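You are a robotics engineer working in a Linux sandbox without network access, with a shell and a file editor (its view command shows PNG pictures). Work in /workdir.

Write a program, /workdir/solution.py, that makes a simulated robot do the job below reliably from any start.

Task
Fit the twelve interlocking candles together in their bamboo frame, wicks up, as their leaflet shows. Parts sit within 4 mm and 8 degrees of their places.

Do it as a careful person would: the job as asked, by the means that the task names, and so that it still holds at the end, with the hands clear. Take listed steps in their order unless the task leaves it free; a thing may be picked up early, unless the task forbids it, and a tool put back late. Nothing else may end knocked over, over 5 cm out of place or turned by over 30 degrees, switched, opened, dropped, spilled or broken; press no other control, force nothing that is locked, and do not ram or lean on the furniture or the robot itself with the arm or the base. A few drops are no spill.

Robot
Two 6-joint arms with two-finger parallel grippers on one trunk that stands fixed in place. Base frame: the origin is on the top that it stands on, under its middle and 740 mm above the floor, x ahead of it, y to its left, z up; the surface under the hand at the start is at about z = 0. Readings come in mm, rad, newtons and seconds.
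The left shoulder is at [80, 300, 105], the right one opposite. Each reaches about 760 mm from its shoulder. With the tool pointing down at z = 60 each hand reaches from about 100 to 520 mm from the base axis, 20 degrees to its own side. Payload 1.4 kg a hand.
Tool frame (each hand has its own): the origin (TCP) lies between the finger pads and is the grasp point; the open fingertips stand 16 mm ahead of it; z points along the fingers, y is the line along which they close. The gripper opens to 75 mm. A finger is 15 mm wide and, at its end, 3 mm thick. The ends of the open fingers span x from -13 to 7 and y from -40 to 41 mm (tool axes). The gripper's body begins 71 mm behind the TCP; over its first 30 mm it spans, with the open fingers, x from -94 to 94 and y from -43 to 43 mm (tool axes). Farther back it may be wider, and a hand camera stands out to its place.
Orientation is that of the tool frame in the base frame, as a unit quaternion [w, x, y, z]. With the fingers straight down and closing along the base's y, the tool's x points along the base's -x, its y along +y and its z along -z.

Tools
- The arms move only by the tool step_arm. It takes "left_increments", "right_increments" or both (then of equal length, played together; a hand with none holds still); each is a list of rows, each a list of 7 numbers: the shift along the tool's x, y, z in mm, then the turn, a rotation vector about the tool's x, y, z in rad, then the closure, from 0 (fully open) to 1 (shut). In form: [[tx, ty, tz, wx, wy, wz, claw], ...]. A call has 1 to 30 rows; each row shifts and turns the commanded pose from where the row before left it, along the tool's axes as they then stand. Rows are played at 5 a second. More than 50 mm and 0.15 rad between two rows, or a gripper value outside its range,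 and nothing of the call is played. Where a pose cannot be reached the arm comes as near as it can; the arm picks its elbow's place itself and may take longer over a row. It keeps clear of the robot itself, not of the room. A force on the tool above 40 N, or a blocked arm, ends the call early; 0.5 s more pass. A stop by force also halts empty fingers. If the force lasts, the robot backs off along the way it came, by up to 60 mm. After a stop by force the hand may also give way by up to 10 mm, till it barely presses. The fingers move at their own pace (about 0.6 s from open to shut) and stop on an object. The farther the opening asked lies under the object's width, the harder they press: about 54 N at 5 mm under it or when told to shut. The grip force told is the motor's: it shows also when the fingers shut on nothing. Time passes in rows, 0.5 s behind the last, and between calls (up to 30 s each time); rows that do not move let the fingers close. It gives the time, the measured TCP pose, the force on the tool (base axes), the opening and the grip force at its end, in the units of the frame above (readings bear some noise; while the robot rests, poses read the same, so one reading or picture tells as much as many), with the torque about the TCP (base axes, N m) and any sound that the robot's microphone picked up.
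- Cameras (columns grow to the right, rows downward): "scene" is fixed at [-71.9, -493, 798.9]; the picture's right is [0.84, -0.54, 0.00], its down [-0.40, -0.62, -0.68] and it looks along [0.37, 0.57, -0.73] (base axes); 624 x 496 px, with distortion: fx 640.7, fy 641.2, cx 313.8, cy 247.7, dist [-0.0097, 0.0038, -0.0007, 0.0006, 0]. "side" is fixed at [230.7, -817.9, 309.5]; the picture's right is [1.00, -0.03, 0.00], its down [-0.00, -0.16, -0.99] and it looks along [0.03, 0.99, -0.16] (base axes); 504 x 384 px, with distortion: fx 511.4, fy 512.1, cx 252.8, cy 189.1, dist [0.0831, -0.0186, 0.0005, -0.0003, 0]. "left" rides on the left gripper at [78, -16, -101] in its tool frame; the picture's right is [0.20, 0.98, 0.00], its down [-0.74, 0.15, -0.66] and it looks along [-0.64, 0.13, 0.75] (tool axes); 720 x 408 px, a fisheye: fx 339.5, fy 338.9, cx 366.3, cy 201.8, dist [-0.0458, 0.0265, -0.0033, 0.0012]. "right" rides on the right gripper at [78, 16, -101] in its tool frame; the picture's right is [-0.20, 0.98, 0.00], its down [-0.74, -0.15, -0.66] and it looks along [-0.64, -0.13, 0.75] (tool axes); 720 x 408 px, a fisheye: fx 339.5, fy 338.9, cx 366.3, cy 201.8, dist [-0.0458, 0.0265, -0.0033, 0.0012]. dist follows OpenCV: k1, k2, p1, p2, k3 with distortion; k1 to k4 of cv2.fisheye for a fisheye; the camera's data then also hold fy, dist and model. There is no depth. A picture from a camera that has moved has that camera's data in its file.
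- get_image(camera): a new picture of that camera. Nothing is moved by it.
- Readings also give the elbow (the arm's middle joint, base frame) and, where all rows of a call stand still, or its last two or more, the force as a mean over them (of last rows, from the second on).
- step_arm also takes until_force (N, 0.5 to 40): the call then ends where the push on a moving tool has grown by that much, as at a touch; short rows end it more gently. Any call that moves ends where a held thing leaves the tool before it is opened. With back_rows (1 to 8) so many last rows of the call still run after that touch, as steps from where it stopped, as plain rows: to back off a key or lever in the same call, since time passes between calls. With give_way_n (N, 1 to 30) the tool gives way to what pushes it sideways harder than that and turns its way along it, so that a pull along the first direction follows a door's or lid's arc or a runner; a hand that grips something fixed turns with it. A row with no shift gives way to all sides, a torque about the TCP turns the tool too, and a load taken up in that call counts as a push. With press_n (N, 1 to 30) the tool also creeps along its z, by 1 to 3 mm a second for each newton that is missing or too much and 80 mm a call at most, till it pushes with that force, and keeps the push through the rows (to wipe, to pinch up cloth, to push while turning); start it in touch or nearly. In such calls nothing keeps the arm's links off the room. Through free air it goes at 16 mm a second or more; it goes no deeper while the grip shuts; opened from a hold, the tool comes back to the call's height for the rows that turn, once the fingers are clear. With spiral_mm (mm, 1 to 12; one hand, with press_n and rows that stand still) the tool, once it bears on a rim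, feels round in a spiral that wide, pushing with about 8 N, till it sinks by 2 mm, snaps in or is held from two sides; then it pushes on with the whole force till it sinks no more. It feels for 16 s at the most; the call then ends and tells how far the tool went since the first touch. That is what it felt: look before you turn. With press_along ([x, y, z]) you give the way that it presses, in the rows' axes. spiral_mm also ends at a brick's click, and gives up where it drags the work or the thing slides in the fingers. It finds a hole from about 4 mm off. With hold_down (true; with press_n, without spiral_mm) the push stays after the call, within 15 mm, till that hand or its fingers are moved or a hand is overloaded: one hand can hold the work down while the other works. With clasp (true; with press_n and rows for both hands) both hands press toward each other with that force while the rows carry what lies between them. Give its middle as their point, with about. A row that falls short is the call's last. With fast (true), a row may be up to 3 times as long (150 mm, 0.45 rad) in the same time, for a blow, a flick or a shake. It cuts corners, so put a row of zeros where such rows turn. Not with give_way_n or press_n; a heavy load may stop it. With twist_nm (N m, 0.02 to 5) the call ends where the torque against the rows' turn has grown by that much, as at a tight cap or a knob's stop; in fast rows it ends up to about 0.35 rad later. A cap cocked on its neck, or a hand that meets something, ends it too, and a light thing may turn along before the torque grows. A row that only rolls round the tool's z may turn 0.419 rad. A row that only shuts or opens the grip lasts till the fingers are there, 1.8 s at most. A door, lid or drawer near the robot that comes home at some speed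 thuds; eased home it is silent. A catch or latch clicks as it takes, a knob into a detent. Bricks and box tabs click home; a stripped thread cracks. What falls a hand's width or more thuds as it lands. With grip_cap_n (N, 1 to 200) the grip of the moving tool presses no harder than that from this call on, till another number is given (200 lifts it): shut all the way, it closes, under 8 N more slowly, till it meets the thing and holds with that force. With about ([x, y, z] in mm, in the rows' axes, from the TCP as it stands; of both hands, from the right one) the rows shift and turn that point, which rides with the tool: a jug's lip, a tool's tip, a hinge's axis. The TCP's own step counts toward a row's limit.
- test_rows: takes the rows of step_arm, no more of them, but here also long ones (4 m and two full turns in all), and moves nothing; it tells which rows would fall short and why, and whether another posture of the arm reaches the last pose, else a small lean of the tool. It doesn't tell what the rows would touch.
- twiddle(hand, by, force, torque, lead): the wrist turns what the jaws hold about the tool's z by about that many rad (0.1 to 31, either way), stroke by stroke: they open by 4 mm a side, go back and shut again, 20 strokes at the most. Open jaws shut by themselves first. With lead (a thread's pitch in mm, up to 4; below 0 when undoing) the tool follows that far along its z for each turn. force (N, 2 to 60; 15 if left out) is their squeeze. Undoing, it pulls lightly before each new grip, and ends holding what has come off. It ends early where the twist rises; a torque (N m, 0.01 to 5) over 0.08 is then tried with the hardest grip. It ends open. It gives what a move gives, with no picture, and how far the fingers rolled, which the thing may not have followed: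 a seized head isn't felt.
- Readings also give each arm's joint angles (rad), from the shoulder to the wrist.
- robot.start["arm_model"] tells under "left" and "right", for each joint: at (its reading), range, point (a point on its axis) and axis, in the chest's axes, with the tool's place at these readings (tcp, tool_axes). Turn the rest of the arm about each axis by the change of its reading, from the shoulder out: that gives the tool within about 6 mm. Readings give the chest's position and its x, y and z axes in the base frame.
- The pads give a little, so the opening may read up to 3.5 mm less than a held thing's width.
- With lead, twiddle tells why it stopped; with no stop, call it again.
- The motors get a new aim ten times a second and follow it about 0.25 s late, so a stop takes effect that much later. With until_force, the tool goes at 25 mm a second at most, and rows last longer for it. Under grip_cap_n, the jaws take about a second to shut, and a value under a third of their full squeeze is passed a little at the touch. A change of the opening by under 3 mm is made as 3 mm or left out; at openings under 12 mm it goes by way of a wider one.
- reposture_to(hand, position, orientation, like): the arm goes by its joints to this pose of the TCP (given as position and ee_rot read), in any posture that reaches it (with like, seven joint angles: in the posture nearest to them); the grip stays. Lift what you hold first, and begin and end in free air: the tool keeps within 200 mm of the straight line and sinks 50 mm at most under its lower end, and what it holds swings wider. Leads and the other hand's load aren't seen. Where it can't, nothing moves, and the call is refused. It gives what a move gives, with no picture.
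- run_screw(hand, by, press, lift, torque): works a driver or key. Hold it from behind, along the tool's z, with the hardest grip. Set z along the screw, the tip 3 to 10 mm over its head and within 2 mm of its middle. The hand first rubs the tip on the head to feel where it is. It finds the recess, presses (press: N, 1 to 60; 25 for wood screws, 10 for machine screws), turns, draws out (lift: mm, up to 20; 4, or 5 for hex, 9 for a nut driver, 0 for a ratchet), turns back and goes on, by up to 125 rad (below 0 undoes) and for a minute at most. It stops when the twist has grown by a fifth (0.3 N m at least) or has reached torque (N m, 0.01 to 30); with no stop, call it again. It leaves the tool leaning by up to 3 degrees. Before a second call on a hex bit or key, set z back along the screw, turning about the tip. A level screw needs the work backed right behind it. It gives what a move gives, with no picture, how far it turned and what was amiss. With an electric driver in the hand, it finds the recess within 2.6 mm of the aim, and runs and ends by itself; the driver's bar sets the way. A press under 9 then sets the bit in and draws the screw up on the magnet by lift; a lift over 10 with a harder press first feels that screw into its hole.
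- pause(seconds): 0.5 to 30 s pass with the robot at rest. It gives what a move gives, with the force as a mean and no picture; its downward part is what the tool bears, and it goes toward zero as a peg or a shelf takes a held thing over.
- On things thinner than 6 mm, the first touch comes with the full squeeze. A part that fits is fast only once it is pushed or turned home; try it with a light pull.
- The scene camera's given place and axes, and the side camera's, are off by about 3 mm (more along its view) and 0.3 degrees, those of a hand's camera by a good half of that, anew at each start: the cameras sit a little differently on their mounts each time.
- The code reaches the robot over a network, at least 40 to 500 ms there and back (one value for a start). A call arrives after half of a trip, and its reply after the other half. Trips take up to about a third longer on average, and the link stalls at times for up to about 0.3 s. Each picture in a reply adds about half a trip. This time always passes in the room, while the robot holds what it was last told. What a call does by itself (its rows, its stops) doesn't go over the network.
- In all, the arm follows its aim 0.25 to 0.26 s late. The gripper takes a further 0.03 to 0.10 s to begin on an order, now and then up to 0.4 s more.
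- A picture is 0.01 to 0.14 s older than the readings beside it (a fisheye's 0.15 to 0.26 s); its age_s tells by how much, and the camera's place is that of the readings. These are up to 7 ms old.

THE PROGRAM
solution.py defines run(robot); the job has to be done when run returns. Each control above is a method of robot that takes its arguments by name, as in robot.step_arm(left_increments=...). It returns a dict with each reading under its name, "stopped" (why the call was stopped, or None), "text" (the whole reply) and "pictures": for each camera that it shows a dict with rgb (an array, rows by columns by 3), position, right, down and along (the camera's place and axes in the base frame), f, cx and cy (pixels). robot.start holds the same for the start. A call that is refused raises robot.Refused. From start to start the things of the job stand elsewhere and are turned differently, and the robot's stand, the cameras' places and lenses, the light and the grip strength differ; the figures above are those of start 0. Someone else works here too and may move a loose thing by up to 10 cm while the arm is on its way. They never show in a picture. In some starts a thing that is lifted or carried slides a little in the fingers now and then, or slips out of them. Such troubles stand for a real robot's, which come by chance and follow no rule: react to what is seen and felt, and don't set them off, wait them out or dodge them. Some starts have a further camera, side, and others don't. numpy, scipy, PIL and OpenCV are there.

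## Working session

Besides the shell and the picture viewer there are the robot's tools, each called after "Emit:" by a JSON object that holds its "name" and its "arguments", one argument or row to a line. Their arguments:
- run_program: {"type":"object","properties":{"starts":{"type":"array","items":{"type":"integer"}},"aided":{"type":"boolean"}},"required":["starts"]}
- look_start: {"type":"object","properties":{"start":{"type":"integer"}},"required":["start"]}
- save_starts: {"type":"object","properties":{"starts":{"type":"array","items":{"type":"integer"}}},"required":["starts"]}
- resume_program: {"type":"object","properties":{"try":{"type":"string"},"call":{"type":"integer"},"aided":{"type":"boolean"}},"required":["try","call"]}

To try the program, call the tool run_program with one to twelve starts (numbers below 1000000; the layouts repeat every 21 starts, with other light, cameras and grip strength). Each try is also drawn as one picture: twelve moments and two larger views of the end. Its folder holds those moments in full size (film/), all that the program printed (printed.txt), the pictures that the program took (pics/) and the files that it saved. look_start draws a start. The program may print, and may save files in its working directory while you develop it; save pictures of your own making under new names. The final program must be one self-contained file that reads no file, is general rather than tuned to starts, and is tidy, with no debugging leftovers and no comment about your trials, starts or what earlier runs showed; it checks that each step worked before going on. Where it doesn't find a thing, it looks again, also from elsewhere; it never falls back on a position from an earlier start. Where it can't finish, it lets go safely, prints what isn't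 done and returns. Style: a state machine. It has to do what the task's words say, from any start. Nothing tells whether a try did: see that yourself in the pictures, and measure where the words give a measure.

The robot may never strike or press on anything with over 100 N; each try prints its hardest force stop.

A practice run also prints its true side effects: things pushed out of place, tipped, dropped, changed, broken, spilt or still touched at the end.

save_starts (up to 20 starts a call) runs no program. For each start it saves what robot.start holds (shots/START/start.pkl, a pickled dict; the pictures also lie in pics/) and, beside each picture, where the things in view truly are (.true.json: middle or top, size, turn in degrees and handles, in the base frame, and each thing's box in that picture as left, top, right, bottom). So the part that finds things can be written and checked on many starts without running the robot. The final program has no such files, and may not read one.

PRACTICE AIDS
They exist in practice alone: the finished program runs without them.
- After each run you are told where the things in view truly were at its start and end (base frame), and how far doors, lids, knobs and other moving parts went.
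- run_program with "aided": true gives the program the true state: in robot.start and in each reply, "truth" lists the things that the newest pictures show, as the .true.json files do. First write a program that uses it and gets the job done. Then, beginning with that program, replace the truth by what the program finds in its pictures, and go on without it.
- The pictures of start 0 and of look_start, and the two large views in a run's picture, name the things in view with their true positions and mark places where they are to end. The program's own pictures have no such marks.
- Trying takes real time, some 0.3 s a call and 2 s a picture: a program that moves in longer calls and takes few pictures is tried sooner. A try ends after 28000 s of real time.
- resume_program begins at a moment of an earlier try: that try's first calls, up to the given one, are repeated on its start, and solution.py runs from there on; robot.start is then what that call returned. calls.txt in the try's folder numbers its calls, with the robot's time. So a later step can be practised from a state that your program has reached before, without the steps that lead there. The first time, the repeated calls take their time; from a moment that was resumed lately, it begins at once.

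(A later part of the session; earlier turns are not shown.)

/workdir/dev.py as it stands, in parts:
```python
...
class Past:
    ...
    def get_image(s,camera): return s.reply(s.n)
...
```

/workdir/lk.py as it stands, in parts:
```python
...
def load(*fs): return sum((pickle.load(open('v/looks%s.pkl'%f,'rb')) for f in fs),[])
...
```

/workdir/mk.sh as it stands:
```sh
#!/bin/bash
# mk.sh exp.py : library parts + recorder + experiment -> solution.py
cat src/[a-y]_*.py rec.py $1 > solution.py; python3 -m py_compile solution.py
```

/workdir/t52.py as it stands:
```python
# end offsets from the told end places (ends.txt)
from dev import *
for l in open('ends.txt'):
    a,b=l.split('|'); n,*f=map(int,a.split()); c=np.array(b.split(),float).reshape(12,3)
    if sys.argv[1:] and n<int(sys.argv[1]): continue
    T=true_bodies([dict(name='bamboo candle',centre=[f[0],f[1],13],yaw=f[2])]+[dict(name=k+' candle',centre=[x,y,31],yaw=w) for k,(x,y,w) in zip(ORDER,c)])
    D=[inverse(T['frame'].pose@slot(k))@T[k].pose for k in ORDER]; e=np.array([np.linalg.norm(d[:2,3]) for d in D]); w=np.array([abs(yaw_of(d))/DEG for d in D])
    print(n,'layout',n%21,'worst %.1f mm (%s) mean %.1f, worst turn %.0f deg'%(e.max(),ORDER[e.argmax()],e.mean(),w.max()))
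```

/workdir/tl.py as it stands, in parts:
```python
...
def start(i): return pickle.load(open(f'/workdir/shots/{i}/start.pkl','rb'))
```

View /workdir/v/ends020.png

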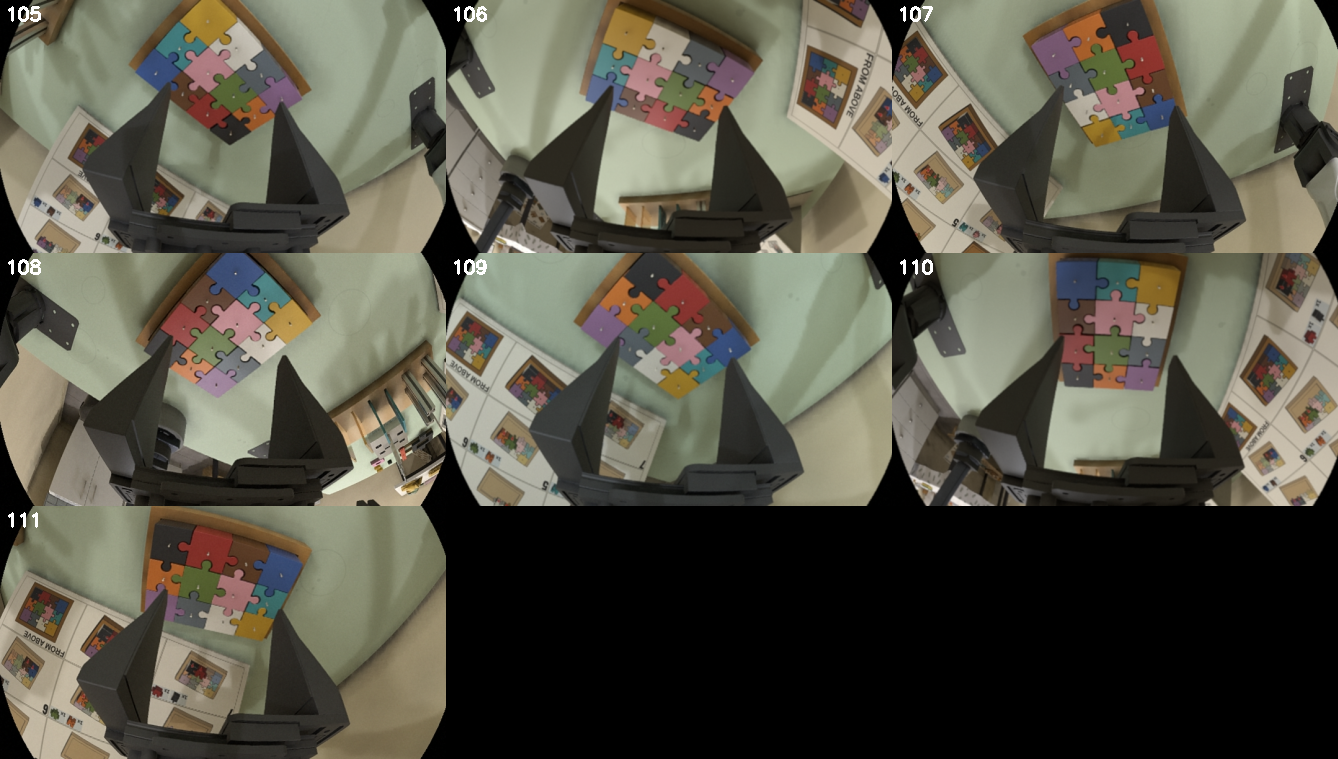

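Emit:
{"name": "run_program", "arguments": {
  "starts": [112,113,114,115,116,117,118]
}}

```text
start 112: the program ran to its end; ended at 642 s after 317 calls; force stops 0; side effects: none; picture: runs/021_start112/film.png
truly, at the start (base frame, mm): bamboo candle frame middle [386.0, -1.0, 13.0], turned 174.0 degrees; yellow interlocking candle middle [205.0, 313.0, 17.0], turned 153.0 degrees; white interlocking candle middle [247.0, -48.0, 17.0], turned 89.0 degrees; grey interlocking candle middle [307.0, 358.0, 17.0], turned -169.0 degrees; purple interlocking candle middle [280.0, 243.0, 17.0], turned -92.0 degrees; teal interlocking candle middle [145.0, -108.0, 17.0], turned -154.0 degrees; pink interlocking candle middle [351.0, 186.0, 17.0], turned 98.0 degrees; green interlocking candle middle [398.0, 337.0, 17.0], turned 33.0 degrees; orange interlocking candle middle [173.0, 222.0, 17.0], turned -72.0 degrees; blue interlocking candle middle [257.0, -147.0, 17.0], turned -92.0 degrees; brown interlocking candle middle [95.0, 83.0, 17.0], turned -10.0 degrees; red interlocking candle middle [178.0, 79.0, 17.0], turned 35.0 degrees; black interlocking candle middle [380.0, 259.0, 17.0], turned -158.0 degrees; corner post middle [390.0, -290.0, 55.0], turned -90.0 degrees; corner post middle [440.0, -290.0, 55.0], turned -90.0 degrees; corner post middle [390.0, -240.0, 55.0], turned -90.0 degrees
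truly, at the end (base frame, mm): bamboo candle frame middle [386.0, -1.0, 13.0], turned 174.0 degrees; yellow interlocking candle middle [431.0, -35.0, 31.0], turned 174.0 degrees; white interlocking candle middle [395.0, -36.0, 31.0], turned 174.0 degrees; grey interlocking candle middle [365.0, -29.0, 31.0], turned 174.0 degrees; purple interlocking candle middle [334.0, -26.0, 31.0], turned 174.0 degrees; teal interlocking candle middle [439.0, -5.0, 31.0], turned 174.0 degrees; pink interlocking candle middle [409.0, -2.0, 31.0], turned 174.0 degrees; green interlocking candle middle [369.0, 7.0, 31.0], turned 174.0 degrees; orange interlocking candle middle [333.0, 5.0, 31.0], turned 174.0 degrees; blue interlocking candle middle [437.0, 25.0, 31.0], turned 174.0 degrees; brown interlocking candle middle [407.0, 33.0, 31.0], turned 174.0 degrees; red interlocking candle middle [372.0, 37.0, 31.0], turned 174.0 degrees; black interlocking candle middle [336.0, 35.0, 31.0], turned 174.0 degrees; smooth mould wall middle [226.0, -265.0, 48.0], turned -90.0 degrees; smooth mould wall middle [264.0, -265.0, 48.0], turned -90.0 degrees; fluted mould wall middle [302.0, -265.0, 48.0], turned -90.0 degrees
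A step ended early: Stopped('left hand out of reach, approached as far as the arm can')
All twelve candles stand in the frame.

start 113: the program ran to its end; ended at 575 s after 307 calls; force stops 0; side effects: none; picture: runs/021_start113/film.png
truly, at the start (base frame, mm): bamboo candle frame middle [409.0, 78.0, 13.0], turned -80.0 degrees; yellow interlocking candle middle [151.0, 329.0, 17.0], turned 66.0 degrees; white interlocking candle middle [447.0, -92.0, 17.0], turned -32.0 degrees; grey interlocking candle middle [415.0, 218.0, 17.0], turned -92.0 degrees; purple interlocking candle middle [232.0, -45.0, 17.0], turned -71.0 degrees; teal interlocking candle middle [297.0, -113.0, 17.0], turned -84.0 degrees; pink interlocking candle middle [145.0, 115.0, 17.0], turned 174.0 degrees; green interlocking candle middle [326.0, 355.0, 17.0], turned -148.0 degrees; orange interlocking candle middle [281.0, 136.0, 17.0], turned -115.0 degrees; blue interlocking candle middle [256.0, 56.0, 17.0], turned -57.0 degrees; brown interlocking candle middle [138.0, -141.0, 17.0], turned 54.0 degrees; red interlocking candle middle [342.0, 218.0, 17.0], turned -22.0 degrees; black interlocking candle middle [250.0, 233.0, 17.0], turned 85.0 degrees; corner post middle [390.0, -290.0, 55.0], turned -90.0 degrees; corner post middle [440.0, -290.0, 55.0], turned -90.0 degrees; corner post middle [390.0, -240.0, 55.0], turned -90.0 degrees
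truly, at the end (base frame, mm): bamboo candle frame middle [409.0, 78.0, 13.0], turned -80.0 degrees; yellow interlocking candle middle [429.0, 130.0, 31.0], turned -80.0 degrees; white interlocking candle middle [441.0, 96.0, 31.0], turned -79.0 degrees; grey interlocking candle middle [442.0, 65.0, 31.0], turned -79.0 degrees; purple interlocking candle middle [448.0, 35.0, 31.0], turned -80.0 degrees; teal interlocking candle middle [399.0, 129.0, 31.0], turned -80.0 degrees; pink interlocking candle middle [404.0, 100.0, 31.0], turned -80.0 degrees; green interlocking candle middle [407.0, 59.0, 31.0], turned -79.0 degrees; orange interlocking candle middle [419.0, 25.0, 31.0], turned -79.0 degrees; blue interlocking candle middle [370.0, 119.0, 31.0], turned -80.0 degrees; brown interlocking candle middle [370.0, 89.0, 31.0], turned -80.0 degrees; red interlocking candle middle [376.0, 54.0, 31.0], turned -80.0 degrees; black interlocking candle middle [388.0, 20.0, 31.0], turned -79.0 degrees; smooth mould wall middle [226.0, -265.0, 48.0], turned -90.0 degrees; smooth mould wall middle [264.0, -265.0, 48.0], turned -90.0 degrees; fluted mould wall middle [302.0, -265.0, 48.0], turned -90.0 degrees
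All twelve candles stand in the frame.

start 114: the program ran to its end; ended at 735 s after 308 calls; force stops 0; side effects: none; picture: runs/021_start114/film.png
truly, at the start (base frame, mm): bamboo candle frame middle [295.0, 115.0, 13.0], turned -80.0 degrees; yellow interlocking candle middle [358.0, 279.0, 17.0], turned 94.0 degrees; white interlocking candle middle [558.0, -74.0, 17.0], turned -113.0 degrees; grey interlocking candle middle [477.0, 66.0, 17.0], turned 10.0 degrees; purple interlocking candle middle [224.0, -105.0, 17.0], turned -112.0 degrees; teal interlocking candle middle [315.0, -104.0, 17.0], turned -99.0 degrees; pink interlocking candle middle [255.0, 342.0, 17.0], turned -11.0 degrees; green interlocking candle middle [421.0, 360.0, 17.0], turned 1.0 degrees; orange interlocking candle middle [132.0, -49.0, 17.0], turned -64.0 degrees; blue interlocking candle middle [131.0, 46.0, 17.0], turned 13.0 degrees; brown interlocking candle middle [450.0, -4.0, 17.0], turned 25.0 degrees; red interlocking candle middle [254.0, 251.0, 17.0], turned 2.0 degrees; black interlocking candle middle [357.0, 447.0, 17.0], turned -23.0 degrees; corner post middle [390.0, -240.0, 55.0], turned -90.0 degrees; wick pin middle [415.0, -292.0, 64.0], turned 90.0 degrees; corner post middle [440.0, -240.0, 55.0], turned -90.0 degrees
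truly, at the end (base frame, mm): bamboo candle frame middle [295.0, 115.0, 13.0], turned -80.0 degrees; yellow interlocking candle middle [316.0, 168.0, 31.0], turned -79.0 degrees; white interlocking candle middle [328.0, 134.0, 31.0], turned -79.0 degrees; grey interlocking candle middle [328.0, 103.0, 31.0], turned -80.0 degrees; purple interlocking candle middle [333.0, 73.0, 31.0], turned -79.0 degrees; teal interlocking candle middle [285.0, 167.0, 31.0], turned -80.0 degrees; pink interlocking candle middle [291.0, 138.0, 31.0], turned -80.0 degrees; green interlocking candle middle [293.0, 96.0, 31.0], turned -80.0 degrees; orange interlocking candle middle [304.0, 62.0, 31.0], turned -80.0 degrees; blue interlocking candle middle [256.0, 157.0, 31.0], turned -80.0 degrees; brown interlocking candle middle [257.0, 127.0, 31.0], turned -80.0 degrees; red interlocking candle middle [263.0, 91.0, 31.0], turned -80.0 degrees; black interlocking candle middle [274.0, 57.0, 31.0], turned -79.0 degrees; smooth mould wall middle [226.0, -215.0, 48.0], turned -90.0 degrees; smooth mould wall middle [264.0, -215.0, 48.0], turned -90.0 degrees; fluted mould wall middle [302.0, -215.0, 48.0], turned -90.0 degrees
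All twelve candles stand in the frame.

start 115: the program ran to its end; ended at 718 s after 334 calls; force stops 0; side effects: none; picture: runs/021_start115/film.png
truly, at the start (base frame, mm): bamboo candle frame middle [332.0, 106.0, 13.0], turned -87.0 degrees; yellow interlocking candle middle [342.0, 242.0, 17.0], turned 1.0 degrees; white interlocking candle middle [479.0, 25.0, 17.0], turned 72.0 degrees; grey interlocking candle middle [342.0, 328.0, 17.0], turned 10.0 degrees; purple interlocking candle middle [177.0, -127.0, 17.0], turned -153.0 degrees; teal interlocking candle middle [346.0, -33.0, 17.0], turned 146.0 degrees; pink interlocking candle middle [267.0, 310.0, 17.0], turned 39.0 degrees; green interlocking candle middle [464.0, 173.0, 17.0], turned 44.0 degrees; orange interlocking candle middle [189.0, 175.0, 17.0], turned -88.0 degrees; blue interlocking candle middle [356.0, -106.0, 17.0], turned 0.0 degrees; brown interlocking candle middle [222.0, 94.0, 17.0], turned 111.0 degrees; red interlocking candle middle [506.0, 380.0, 17.0], turned 163.0 degrees; black interlocking candle middle [128.0, -21.0, 17.0], turned -161.0 degrees; corner post middle [390.0, -290.0, 55.0], turned -90.0 degrees; corner post middle [440.0, -290.0, 55.0], turned -90.0 degrees; corner post middle [390.0, -240.0, 55.0], turned -90.0 degrees
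truly, at the end (base frame, mm): bamboo candle frame middle [332.0, 106.0, 13.0], turned -87.0 degrees; yellow interlocking candle middle [362.0, 155.0, 31.0], turned -87.0 degrees; white interlocking candle middle [368.0, 119.0, 31.0], turned -87.0 degrees; grey interlocking candle middle [364.0, 89.0, 31.0], turned -87.0 degrees; purple interlocking candle middle [365.0, 59.0, 31.0], turned -87.0 degrees; teal interlocking candle middle [331.0, 159.0, 31.0], turned -90.0 degrees; pink interlocking candle middle [332.0, 128.0, 31.0], turned -89.0 degrees; green interlocking candle middle [328.0, 87.0, 31.0], turned -89.0 degrees; orange interlocking candle middle [334.0, 51.0, 31.0], turned -88.0 degrees; blue interlocking candle middle [300.0, 153.0, 31.0], turned -87.0 degrees; brown interlocking candle middle [295.0, 122.0, 31.0], turned -87.0 degrees; red interlocking candle middle [297.0, 86.0, 31.0], turned -88.0 degrees; black interlocking candle middle [304.0, 51.0, 31.0], turned -88.0 degrees; smooth mould wall middle [226.0, -265.0, 48.0], turned -90.0 degrees; smooth mould wall middle [264.0, -265.0, 48.0], turned -90.0 degrees; fluted mould wall middle [302.0, -265.0, 48.0], turned -90.0 degrees
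All twelve candles stand in the frame.

start 116: the program ran to its end; ended at 621 s after 256 calls; force stops 0; side effects: none; picture: runs/021_start116/film.png
truly, at the start (base frame, mm): bamboo candle frame middle [211.0, 153.0, 13.0], turned -85.0 degrees; yellow interlocking candle middle [410.0, 407.0, 17.0], turned -46.0 degrees; white interlocking candle middle [423.0, -44.0, 17.0], turned -1.0 degrees; grey interlocking candle middle [401.0, 129.0, 17.0], turned 124.0 degrees; purple interlocking candle middle [89.0, -47.0, 17.0], turned 177.0 degrees; teal interlocking candle middle [352.0, 59.0, 17.0], turned -67.0 degrees; pink interlocking candle middle [151.0, 390.0, 17.0], turned -137.0 degrees; green interlocking candle middle [277.0, 358.0, 17.0], turned 17.0 degrees; orange interlocking candle middle [245.0, 1.0, 17.0], turned 118.0 degrees; blue interlocking candle middle [220.0, -75.0, 17.0], turned 85.0 degrees; brown interlocking candle middle [371.0, -105.0, 17.0], turned 39.0 degrees; red interlocking candle middle [47.0, 109.0, 17.0], turned -95.0 degrees; black interlocking candle middle [416.0, 225.0, 17.0], turned 23.0 degrees; corner post middle [390.0, -240.0, 55.0], turned -90.0 degrees; wick pin middle [365.0, -292.0, 64.0], turned 90.0 degrees; corner post middle [340.0, -240.0, 55.0], turned -90.0 degrees
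truly, at the end (base frame, mm): bamboo candle frame middle [208.0, 160.0, 13.0], turned -86.0 degrees; yellow interlocking candle middle [210.0, 209.0, 31.0], turned -84.0 degrees; white interlocking candle middle [219.0, 174.0, 31.0], turned -84.0 degrees; grey interlocking candle middle [219.0, 143.0, 31.0], turned -80.0 degrees; purple interlocking candle middle [225.0, 113.0, 31.0], turned -79.0 degrees; teal interlocking candle middle [178.0, 212.0, 31.0], turned -87.0 degrees; pink interlocking candle middle [180.0, 182.0, 31.0], turned -87.0 degrees; green interlocking candle middle [375.0, -21.0, 17.0], turned 61.0 degrees; orange interlocking candle middle [245.0, 1.0, 17.0], turned 118.0 degrees; blue interlocking candle middle [220.0, -75.0, 17.0], turned 85.0 degrees; brown interlocking candle middle [371.0, -105.0, 17.0], turned 39.0 degrees; red interlocking candle middle [47.0, 109.0, 17.0], turned -95.0 degrees; black interlocking candle middle [416.0, 225.0, 17.0], turned 23.0 degrees; smooth mould wall middle [214.0, -215.0, 48.0], turned -90.0 degrees; fluted mould wall middle [252.0, -215.0, 48.0], turned -90.0 degrees; smooth mould wall middle [176.0, -215.0, 48.0], turned -90.0 degrees
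A step ended early: Stopped('stopped in row 4 (left hand): the held thing left the tool; the commanded pose is now the measured one')
The purple candle has slipped out of the hand.
Not done (the frame part is not to be found). Not in the frame: green, orange, blue, brown, red, black.

start 117: the program ran to its end; ended at 752 s after 373 calls; force stops 0; side effects: none; picture: runs/021_start117/film.png
truly, at the start (base frame, mm): bamboo candle frame middle [320.0, 90.0, 13.0], turned -90.0 degrees; yellow interlocking candle middle [331.0, 343.0, 17.0], turned -164.0 degrees; white interlocking candle middle [179.0, 106.0, 17.0], turned -131.0 degrees; grey interlocking candle middle [444.0, 296.0, 17.0], turned 24.0 degrees; purple interlocking candle middle [350.0, 222.0, 17.0], turned 112.0 degrees; teal interlocking candle middle [438.0, -31.0, 17.0], turned -13.0 degrees; pink interlocking candle middle [233.0, 221.0, 17.0], turned 108.0 degrees; green interlocking candle middle [497.0, 390.0, 17.0], turned 8.0 degrees; orange interlocking candle middle [136.0, -34.0, 17.0], turned -175.0 degrees; blue interlocking candle middle [322.0, -96.0, 17.0], turned -118.0 degrees; brown interlocking candle middle [472.0, 137.0, 17.0], turned 24.0 degrees; red interlocking candle middle [303.0, 409.0, 17.0], turned 2.0 degrees; black interlocking candle middle [222.0, 363.0, 17.0], turned 26.0 degrees; corner post middle [390.0, -290.0, 55.0], turned -90.0 degrees; corner post middle [440.0, -290.0, 55.0], turned -90.0 degrees; corner post middle [390.0, -240.0, 55.0], turned -90.0 degrees
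truly, at the end (base frame, mm): bamboo candle frame middle [320.0, 90.0, 13.0], turned -90.0 degrees; yellow interlocking candle middle [351.0, 137.0, 31.0], turned -92.0 degrees; white interlocking candle middle [355.0, 102.0, 31.0], turned -92.0 degrees; grey interlocking candle middle [350.0, 72.0, 31.0], turned -91.0 degrees; purple interlocking candle middle [349.0, 41.0, 31.0], turned -90.0 degrees; teal interlocking candle middle [321.0, 143.0, 31.0], turned -92.0 degrees; pink interlocking candle middle [320.0, 113.0, 31.0], turned -92.0 degrees; green interlocking candle middle [314.0, 72.0, 31.0], turned -91.0 degrees; orange interlocking candle middle [319.0, 35.0, 31.0], turned -90.0 degrees; blue interlocking candle middle [289.0, 139.0, 31.0], turned -91.0 degrees; brown interlocking candle middle [283.0, 108.0, 31.0], turned -90.0 degrees; red interlocking candle middle [283.0, 72.0, 31.0], turned -91.0 degrees; black interlocking candle middle [288.0, 36.0, 31.0], turned -90.0 degrees; smooth mould wall middle [226.0, -265.0, 48.0], turned -90.0 degrees; smooth mould wall middle [264.0, -265.0, 48.0], turned -90.0 degrees; fluted mould wall middle [302.0, -265.0, 48.0], turned -90.0 degrees
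A step ended early: Stopped('stopped in row 5 (left hand): the held thing left the tool; the commanded pose is now the measured one')
The grey candle has slipped out of the hand.
All twelve candles stand in the frame.

start 118: the program ran to its end; ended at 776 s after 333 calls; force stops 0; side effects: none; picture: runs/021_start118/film.png
truly, at the start (base frame, mm): bamboo candle frame middle [343.0, 86.0, 13.0], turned -91.0 degrees; yellow interlocking candle middle [158.0, 296.0, 17.0], turned 2.0 degrees; white interlocking candle middle [476.0, -1.0, 17.0], turned 76.0 degrees; grey interlocking candle middle [519.0, 296.0, 17.0], turned -83.0 degrees; purple interlocking candle middle [124.0, -134.0, 17.0], turned -9.0 degrees; teal interlocking candle middle [245.0, -171.0, 17.0], turned -103.0 degrees; pink interlocking candle middle [296.0, 222.0, 17.0], turned 75.0 degrees; green interlocking candle middle [285.0, 403.0, 17.0], turned -23.0 degrees; orange interlocking candle middle [344.0, -55.0, 17.0], turned 47.0 degrees; blue interlocking candle middle [325.0, -127.0, 17.0], turned 66.0 degrees; brown interlocking candle middle [460.0, 117.0, 17.0], turned -127.0 degrees; red interlocking candle middle [147.0, -6.0, 17.0], turned -100.0 degrees; black interlocking candle middle [556.0, 363.0, 17.0], turned 123.0 degrees; corner post middle [390.0, -290.0, 55.0], turned -90.0 degrees; corner post middle [440.0, -290.0, 55.0], turned -90.0 degrees; corner post middle [390.0, -240.0, 55.0], turned -90.0 degrees
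truly, at the end (base frame, mm): bamboo candle frame middle [343.0, 86.0, 13.0], turned -91.0 degrees; yellow interlocking candle middle [374.0, 133.0, 31.0], turned -92.0 degrees; white interlocking candle middle [378.0, 97.0, 31.0], turned -92.0 degrees; grey interlocking candle middle [372.0, 67.0, 31.0], turned -91.0 degrees; purple interlocking candle middle [373.0, 36.0, 31.0], turned -89.0 degrees; teal interlocking candle middle [344.0, 140.0, 31.0], turned -92.0 degrees; pink interlocking candle middle [343.0, 108.0, 31.0], turned -92.0 degrees; green interlocking candle middle [337.0, 68.0, 31.0], turned -92.0 degrees; orange interlocking candle middle [341.0, 31.0, 31.0], turned -91.0 degrees; blue interlocking candle middle [313.0, 136.0, 31.0], turned -91.0 degrees; brown interlocking candle middle [307.0, 105.0, 31.0], turned -93.0 degrees; red interlocking candle middle [306.0, 69.0, 31.0], turned -92.0 degrees; black interlocking candle middle [311.0, 33.0, 31.0], turned -92.0 degrees; smooth mould wall middle [226.0, -265.0, 48.0], turned -90.0 degrees; smooth mould wall middle [264.0, -265.0, 48.0], turned -90.0 degrees; fluted mould wall middle [302.0, -265.0, 48.0], turned -90.0 degrees
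All twelve candles stand in the frame.
```

```bash
cd /workdir && cat >> ends.txt <<'EOF'
112 386 -1 174 | 431 -35 174 395 -36 174 365 -29 174 334 -26 174 439 -5 174 409 -2 174 369 7 174 333 5 174 437 25 174 407 33 174 372 37 174 336 35 174
113 409 78 -80 | 429 130 -80 441 96 -79 442 65 -79 448 35 -80 399 129 -80 404 100 -80 407 59 -79 419 25 -79 370 119 -80 370 89 -80 376 54 -80 388 20 -79
114 295 115 -80 | 316 168 -79 328 134 -79 328 103 -80 333 73 -79 285 167 -80 291 138 -80 293 96 -80 304 62 -80 256 157 -80 257 127 -80 263 91 -80 274 57 -79
115 332 106 -87 | 362 155 -87 368 119 -87 364 89 -87 365 59 -87 331 159 -90 332 128 -89 328 87 -89 334 51 -88 300 153 -87 295 122 -87 297 86 -88 304 51 -88
117 320 90 -90 | 351 137 -92 355 102 -92 350 72 -91 349 41 -90 321 143 -92 320 113 -92 314 72 -91 319 35 -90 289 139 -91 283 108 -90 283 72 -91 288 36 -90
118 343 86 -91 | 374 133 -92 378 97 -92 372 67 -91 373 36 -89 344 140 -92 343 108 -92 337 68 -92 341 31 -91 313 136 -91 307 105 -93 306 69 -92 311 33 -92
EOF
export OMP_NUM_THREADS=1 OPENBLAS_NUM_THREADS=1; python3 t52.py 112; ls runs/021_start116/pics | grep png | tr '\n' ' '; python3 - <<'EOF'
import cv2,glob,numpy as np
f=sorted(glob.glob('/workdir/runs/021_start116/pics/*.png'))
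f=[x for x in f if 'scene' not in x and 'side' not in x]
def sheet(fs,out):
    t=[]
    for x in fs:
        im=cv2.resize(cv2.imread(x),None,fx=.5,fy=.5,interpolation=cv2.INTER_AREA); cv2.putText(im,x.split('/')[-1][:5],(5,20),0,.6,(255,255,255),2); t.append(im)
    t+=[t[0]*0]*(-len(t)%4); cv2.imwrite(out,np.vstack([np.hstack(t[i:i+4]) for i in range(0,len(t),4)]))
sheet(f[2:26],'/workdir/v/s116a.png'); sheet(f[26:54],'/workdir/v/s116b.png')
EOF
```

```text
112 layout 7 worst 2.1 mm (white) mean 1.0, worst turn 0 deg
113 layout 8 worst 2.3 mm (yellow) mean 1.1, worst turn 1 deg
114 layout 9 worst 1.3 mm (teal) mean 0.6, worst turn 1 deg
115 layout 10 worst 2.2 mm (yellow) mean 1.1, worst turn 3 deg
117 layout 12 worst 2.0 mm (yellow) mean 1.1, worst turn 2 deg
118 layout 13 worst 1.6 mm (white) mean 0.9, worst turn 2 deg
000_left.png 000_right.png 000_scene.png 000_side.png 005_left.png 007_left.png 010_left.png 012_left.png 015_left.png 017_left.png 021_right.png 024_right.png 026_right.png 028_right.png 033_left.png 041_left.png 043_left.png 055_left.png 058_left.png 065_left.png 068_left.png 079_left.png 081_left.png 090_left.png 092_left.png 101_left.png 109_left.png 112_left.png 121_left.png 124_left.png 127_left.png 129_left.png 131_left.png 138_left.png 146_left.png 153_left.png 155_left.png 165_left.png 168_left.png 174_left.png 176_left.png 185_left.png 187_left.png 194_left.png 200_left.png 207_left.png 209_left.png 218_left.png 220_left.png 227_left.png 229_left.png 231_left.png 235_left.png 237_left.png 239_left.png 242_left.png 244_left.png 246_left.png 249_left.png 251_left.png 253_left.png 255_left.png 258_left.png 260_left.png 262_left.png 264_left.png 267_left.png 269_left.png 271_left.png 273_left.png 276_left.png 278_left.png 280_left.png 282_left.png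 285_left.png 288_left.png 290_left.png 292_left.png 
```

View /workdir/v/s116a.png

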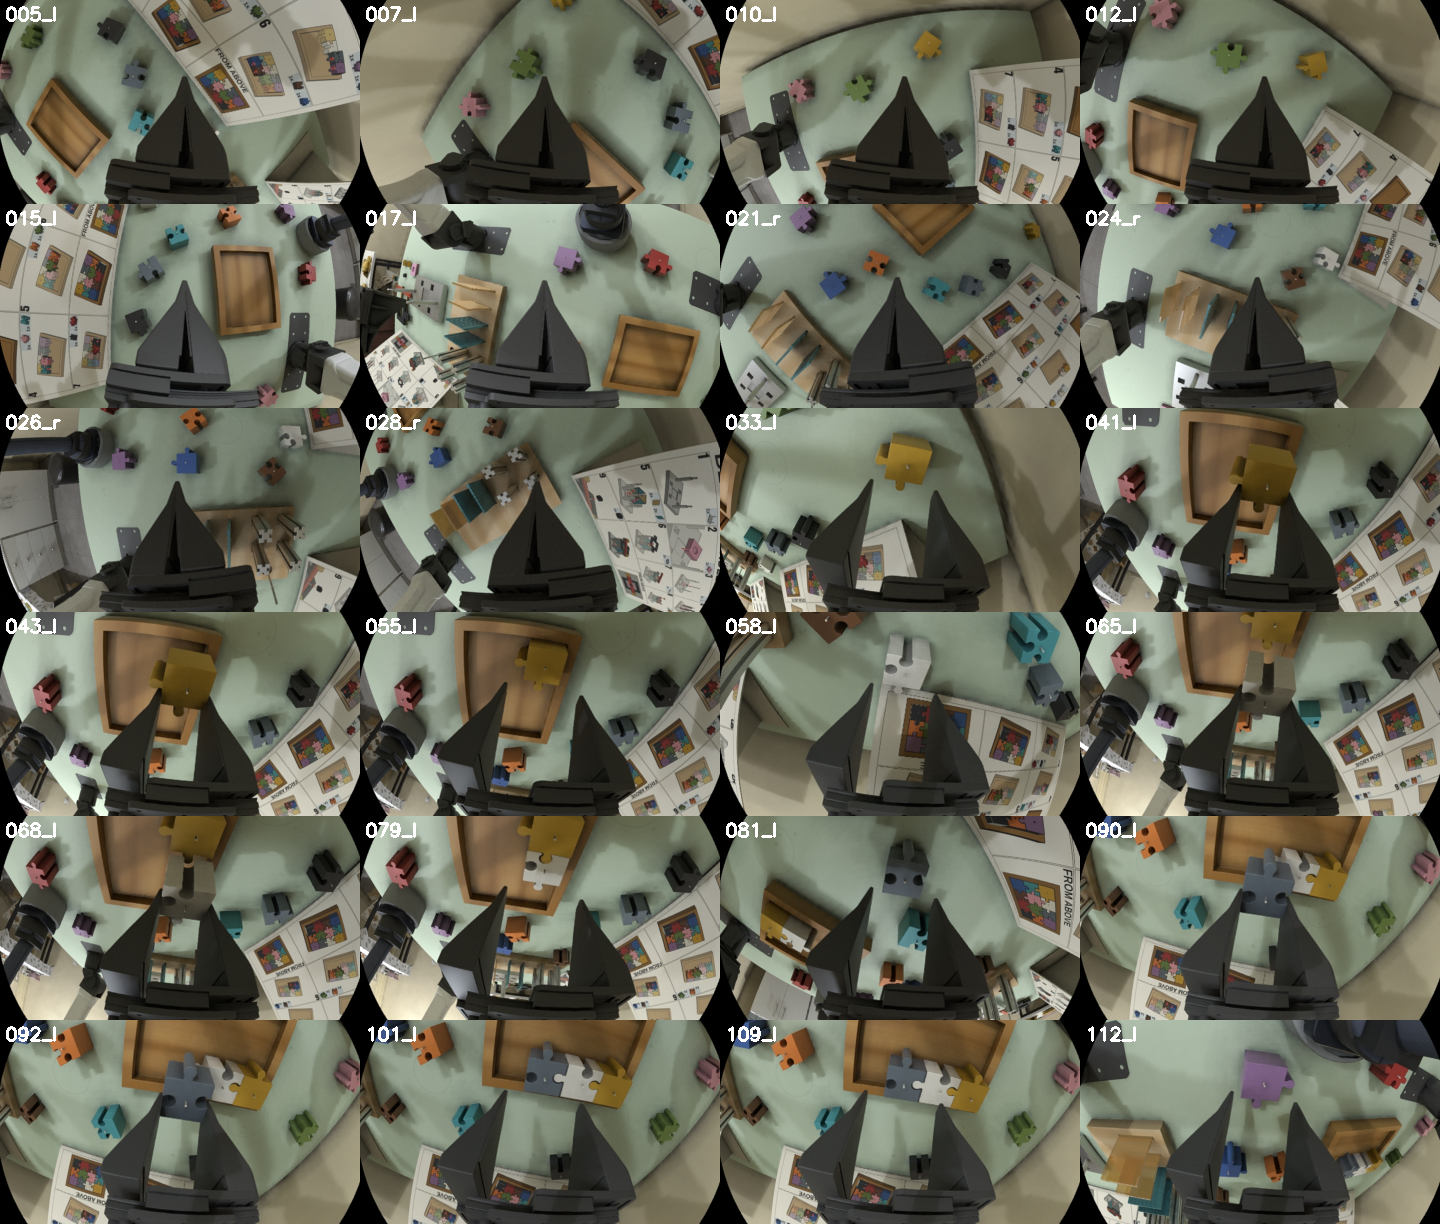

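View /workdir/v/s116b.png

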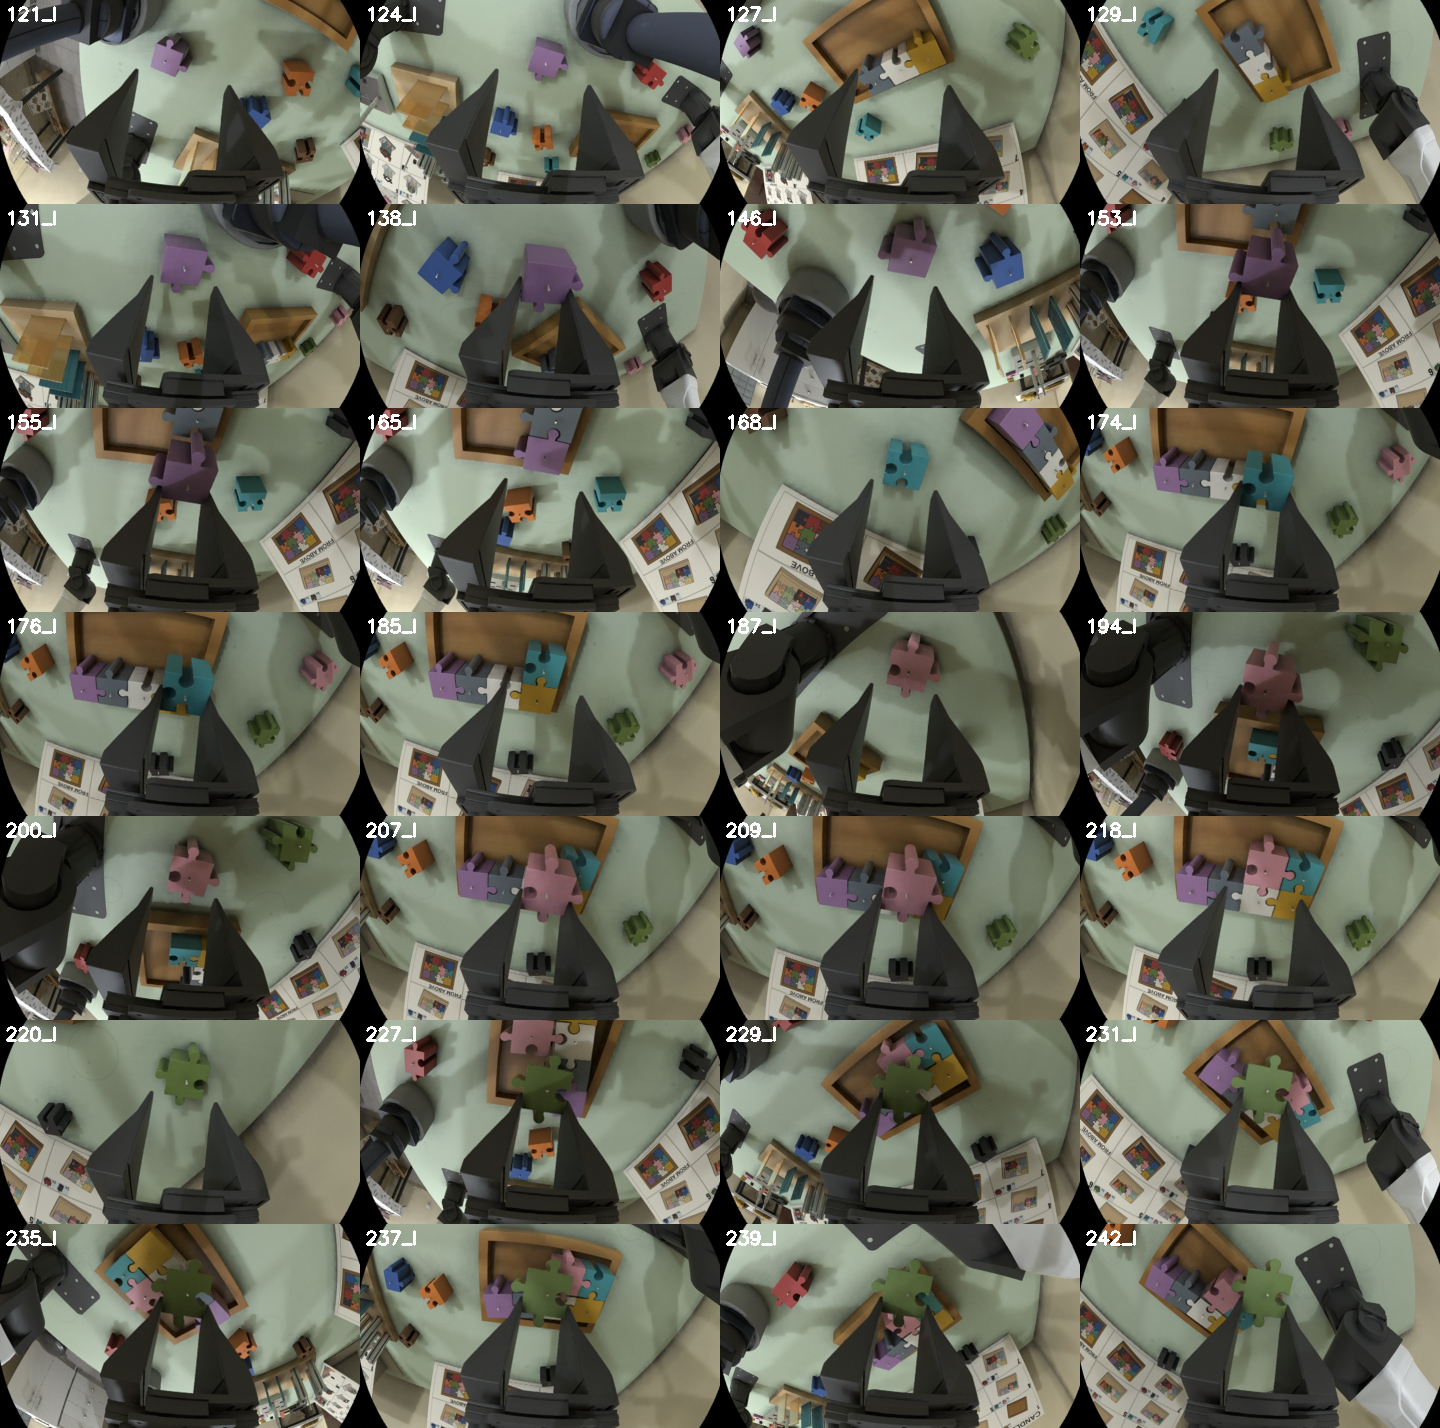

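```bash
cd /workdir && cp solution.py v/final_v1.py && sed -n 185,200p runs/021_start116/calls.txt | cut -c1-200; ls runs/021_start116/film; cat runs/021_start116/pics/218_left.json | head -c 600; echo; ./mk.sh dbg.py; cat rec.py
```

```text
185 374.2 s get_image
186 378.3 s step_arm
187 378.3 s get_image
188 382.1 s step_arm
189 383.6 s step_arm
190 384.6 s step_arm
191 386.0 s step_arm
192 392.2 s step_arm
193 392.3 s get_image
194 396.5 s step_arm
195 396.6 s get_image
196 403.5 s step_arm
197 403.6 s get_image
198 414.3 s step_arm
199 415.3 s step_arm
200 415.4 s get_image
00_0s.png
01_29s.png
02_83s.png
03_106s.png
04_135s.png
05_170s.png
06_208s.png
07_268s.png
08_334s.png
09_414s.png
10_519s.png
11_621s.png
{"position": [150.4, 149.6, 191.7], "right": [-0.2861, 0.9577, 0.0307], "down": [0.7397, 0.2004, 0.6424], "along": [0.6091, 0.2065, -0.7657], "f": 339.5, "cx": 366.3, "cy": 201.8, "fy": 338.9, "dist": [-0.0458, 0.0265, -0.0033, 0.0012], "model": "fisheye", "age_s": 0.239}

import pickle as _pickle
class Recorder:
    def __init__(s,robot):
        s._r=robot; s.start=robot.start; s.Refused=robot.Refused; s.log=[('start',{},s.pack(robot.start),'')]; s.tag=''; s.snaps={}; s.pics=0
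    def pack(s,r):
        r=dict(r)
        if 'pictures' in r: r['pictures']={c:{a:(cv2.imencode('.png',b)[1] if a=='rgb' else b) for a,b in p.items()} for c,p in r['pictures'].items()}
        return r
    def __getattr__(s,n):
        def f(**k):
            r=getattr(s._r,n)(**k); s.log.append((n,k,s.pack(r),s.tag)); s.pics+=n=='get_image'; return r
        return f
    def save(s):
        _pickle.dump(s.log,open('log.pkl','wb')); _pickle.dump(s.snaps,open('snaps.pkl','wb'))
```

Emit:
{"name": "run_program", "arguments": {
  "starts": [116],
  "aided": true
}}

```text
start 116: the program ran to its end; ended at 609 s after 309 calls; force stops 0; side effects: none; picture: runs/022_start116/film.png
truly, at the start (base frame, mm): bamboo candle frame middle [211.0, 153.0, 13.0], turned -85.0 degrees; yellow interlocking candle middle [410.0, 407.0, 17.0], turned -46.0 degrees; white interlocking candle middle [423.0, -44.0, 17.0], turned -1.0 degrees; grey interlocking candle middle [401.0, 129.0, 17.0], turned 124.0 degrees; purple interlocking candle middle [89.0, -47.0, 17.0], turned 177.0 degrees; teal interlocking candle middle [352.0, 59.0, 17.0], turned -67.0 degrees; pink interlocking candle middle [151.0, 390.0, 17.0], turned -137.0 degrees; green interlocking candle middle [277.0, 358.0, 17.0], turned 17.0 degrees; orange interlocking candle middle [245.0, 1.0, 17.0], turned 118.0 degrees; blue interlocking candle middle [220.0, -75.0, 17.0], turned 85.0 degrees; brown interlocking candle middle [371.0, -105.0, 17.0], turned 39.0 degrees; red interlocking candle middle [47.0, 109.0, 17.0], turned -95.0 degrees; black interlocking candle middle [416.0, 225.0, 17.0], turned 23.0 degrees; corner post middle [390.0, -240.0, 55.0], turned -90.0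 degrees; wick pin middle [365.0, -292.0, 64.0], turned 90.0 degrees; corner post middle [340.0, -240.0, 55.0], turned -90.0 degrees
truly, at the end (base frame, mm): bamboo candle frame middle [211.0, 153.0, 13.0], turned -85.0 degrees; yellow interlocking candle middle [237.0, 204.0, 31.0], turned -83.0 degrees; white interlocking candle middle [246.0, 169.0, 31.0], turned -84.0 degrees; grey interlocking candle middle [243.0, 137.0, 31.0], turned -86.0 degrees; purple interlocking candle middle [246.0, 107.0, 31.0], turned -85.0 degrees; teal interlocking candle middle [206.0, 206.0, 31.0], turned -84.0 degrees; pink interlocking candle middle [210.0, 176.0, 31.0], turned -84.0 degrees; green interlocking candle middle [208.0, 135.0, 31.0], turned -86.0 degrees; orange interlocking candle middle [216.0, 99.0, 31.0], turned -85.0 degrees; blue interlocking candle middle [176.0, 199.0, 31.0], turned -85.0 degrees; brown interlocking candle middle [174.0, 169.0, 31.0], turned -85.0 degrees; red interlocking candle middle [178.0, 133.0, 31.0], turned -85.0 degrees; black interlocking candle middle [186.0, 97.0, 31.0], turned -86.0 degrees; smooth mould wall middle [214.0, -215.0, 48.0], turned -90.0 degrees; fluted mould wall middle [252.0, -215.0, 48.0], turned -90.0 degrees; smooth mould wall middle [176.0, -215.0, 48.0], turned -90.0 degrees
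All twelve candles stand in the frame.
real 1194 placed 12 | p:bro=0.2 p:bla=0.4 inspe:bla@304
```

```bash
cd /workdir && python3 - <<'EOF'
import glob,json
c=[l.split() for l in open('runs/021_start116/calls.txt') if l[0].isdigit()]
f=sorted(glob.glob('runs/021_start116/pics/*.json'))[4:]
k=0
for x in c:
    s=''
    if x[-1]=='get_image': s=f[k].split('/')[-1]+' '+str(json.load(open(f[k]))['position']); k+=1
    if 168<=int(x[0])<=196: print(*x,s)
EOF
head -3 runs/021_start116/calls.txt; grep -n "green" -B12 -A14 runs/022_start116/trace.txt | sed -n 1,70p | cut -c1-190
```

```text
168 347.5 s step_arm 
169 347.5 s get_image 200_left.json [174.0, 367.1, 169.6]
170 349.6 s step_arm 
171 351.2 s step_arm 
172 352.7 s step_arm 
173 354.0 s step_arm 
174 359.9 s step_arm 
175 360.0 s get_image 207_left.json [148.0, 150.9, 198.6]
176 362.2 s step_arm 
177 362.3 s get_image 209_left.json [148.3, 149.6, 191.1]
178 364.6 s step_arm 
179 367.5 s step_arm 
180 368.9 s step_arm 
181 369.9 s step_arm 
182 371.2 s step_arm 
183 372.6 s step_arm 
184 374.1 s step_arm 
185 374.2 s get_image 218_left.json [150.4, 149.6, 191.7]
186 378.3 s step_arm 
187 378.3 s get_image 220_left.json [219.3, 325.4, 168.8]
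188 382.1 s step_arm 
189 383.6 s step_arm 
190 384.6 s step_arm 
191 386.0 s step_arm 
192 392.2 s step_arm 
193 392.3 s get_image 227_left.json [193.1, 201.0, 202.7]
194 396.5 s step_arm 
195 396.6 s get_image 229_left.json [130.3, 214.8, 213.9]
196 403.5 s step_arm 
1 2.1 s step_arm
2 3.7 s step_arm
3 8.6 s step_arm
173-[154|37|66]      settle 1 [-0.11 -0.    0.64]
174-[154|37|66] align -> insert 
175-[155|37|66]      glide to 26.6 [ 0.37 -0.2   0.26] F [-0.7 -0.1 -0.7]
176-[156|37|66]      glide to 18.5 [ 0.02 -0.23  0.36] F [-0.9  0.6  0.1]
177-[157|37|66]      glide to 14.5 [-0.89 -0.36  0.55] F [ 0.2 -0.8  2.9]
178-[157|37|66] insert -> release width 34.3
179-[159|37|66]      glide to 23.2 [ 0.24  0.11 -1.34] F [ 1.5  0.8 -1.3]
180-[160|37|66]      settle 1 [-1.53  0.44  0.75]
181-[160|37|66] release -> check 
182-[161|38|66]    look yel whi gre pur tea gre ora bro bla fra shift [-0.7 -0.  -1.2] 
183-[161|38|66]    judge pink [ 0.43 -1.54  1.46] tilt 0.9 yaw -0.3
184-[161|38|66] check -> choose 
185:[161|38|66] choose -> approach green left (2, 0, 0, 50.0, 0) IN at [276. 361.]
186-[162|38|66]      settle 9 [-0.11 -0.06  0.41]
187-[163|39|69]    look gre bla shift [ 0.2 -0.1 -0.2] 
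188-[164|39|69]      settle 1 [ 0.3  -0.31 -0.6 ]
189-[164|39|69] approach -> grip 
190-[165|39|69]      glide to 0.0 [ 0.44 -1.21 -0.05] F [0.6 0.5 1. ]
191-[167|39|69]      glide to 28.0 [ 0.29 -0.13 -1.72] F [-0.8  0.5 -2.1]
192-[167|39|69] grip -> carry width 34.3
193-[168|39|69]      settle 19 [-0.02  0.48 -0.52]
194-[168|39|69] carry -> align width 34.3
195-[169|40|70]    look gre whi gre pin ora blu red bla fra shift [-1.  -0.8  0.2] hold change [0.65 0.16 0.25] [0.03 0.43 0.08] off [-0.96  0.6  46.04] [ 0.67  0.02 -0.45] entry [-1.61 -1.0
196-[170|40|70]      settle 1 [-0.31 -0.24  0.47]
197-[171|41|71]    look gre whi gre pin ora blu red bla fra shift [ 0.2 -0.   0.2] hold change [ 0.07  0.   -0.05] [0.02 0.06 0.03] off [-0.31 -0.17 39.29] [ 0.13  0.2  -0.06] entry [-1.58 -
198-[172|41|72]      settle 1 [-0.3  -1.04 -0.05]
199-[173|41|72]      settle 1 [-0.07  0.47 -0.74]
200-[173|41|72] align -> insert 
201-[174|41|72]      glide to 26.6 [-0.26  0.25  0.37] F [-0.5  0.8  0.6]
202-[175|41|72]      glide to 18.5 [-0.06  0.39  0.19] F [-0.2 -0.4  0.9]
203-[176|41|72]      glide to 13.5 [ 0.24 -0.22  0.63] F [0.3 0.3 0.4]
204-[176|41|72] insert -> release width 34.3
205-[178|41|72]      glide to 24.9 [ 0.03 -0.38 -1.12] F [ 0.2  1.  -0.6]
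206-[179|41|72]      settle 1 [0.49 0.38 0.69]
207-[179|41|72] release -> check 
208-[180|42|73]    look whi gre pur pin ora blu red bla fra shift [-0.  -0.4  0.1] 
209:[180|42|73]    judge green [-1.13  0.1   1.84] tilt 1.7 yaw 0.3
210-[180|42|73] check -> choose 
211-[181|42|73]      settle 10 [0.28 0.01 0.51]
212-[181|42|73] choose -> approach orange right (1, 0, 0, 50.0, 0) IN at [242.  -1.]
213-[182|42|73]      settle 12 [ 0.79 -0.3   0.87]
214-[183|43|74]    look yel whi gre pur tea pin gre ora blu bro fra shift [-0.7  2.4 -0.6] 
215-[184|43|74]      settle 1 [ 0.17 -0.07 -0.35]
216-[184|43|74] approach -> grip 
217-[185|43|74]      glide to 0.0 [ 0.38 -0.06  1.1 ] F [-0.6 -1.4  0.8]
218-[187|43|74]      glide to 28.0 [ 0.58 -0.1  -2.56] F [-0.2 -0.2 -1.4]
219-[187|43|74] grip -> carry width 34.3
220-[189|43|74]      settle 13 [-0.01 -1.04  0.26]
221-[189|43|74] carry -> align width 34.3
222-[190|44|75]    look ora yel whi gre pur tea pin gre blu red fra shift [-0.8 -0.7  0.7] hold change [-0.4  -0.3  -0.03] [0.36 0.38 0.27] off [-1.4  -2.01 47.5 ] [ 0.37  0.21 -0.29] entry 
223-[191|44|75]      settle 1 [ 0.14  0.13 -0.46]
```

```bash
cd /workdir && cat > peek.py <<'EOF'
def run(robot):
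    for cam in ('scene', 'side', 'left'):
        r = robot.get_image(camera=cam)
        print(cam, [(t['name'].split()[0], t['centre'], t['yaw']) for t in r.get('truth', []) if t['name'].split()[0] in ('bamboo', 'yellow', 'pink', 'green', 'purple')])
    print({k: v for k, v in robot.start.items() if k.startswith('left')})
EOF
cp peek.py solution.py
```

```text
(no output)
```

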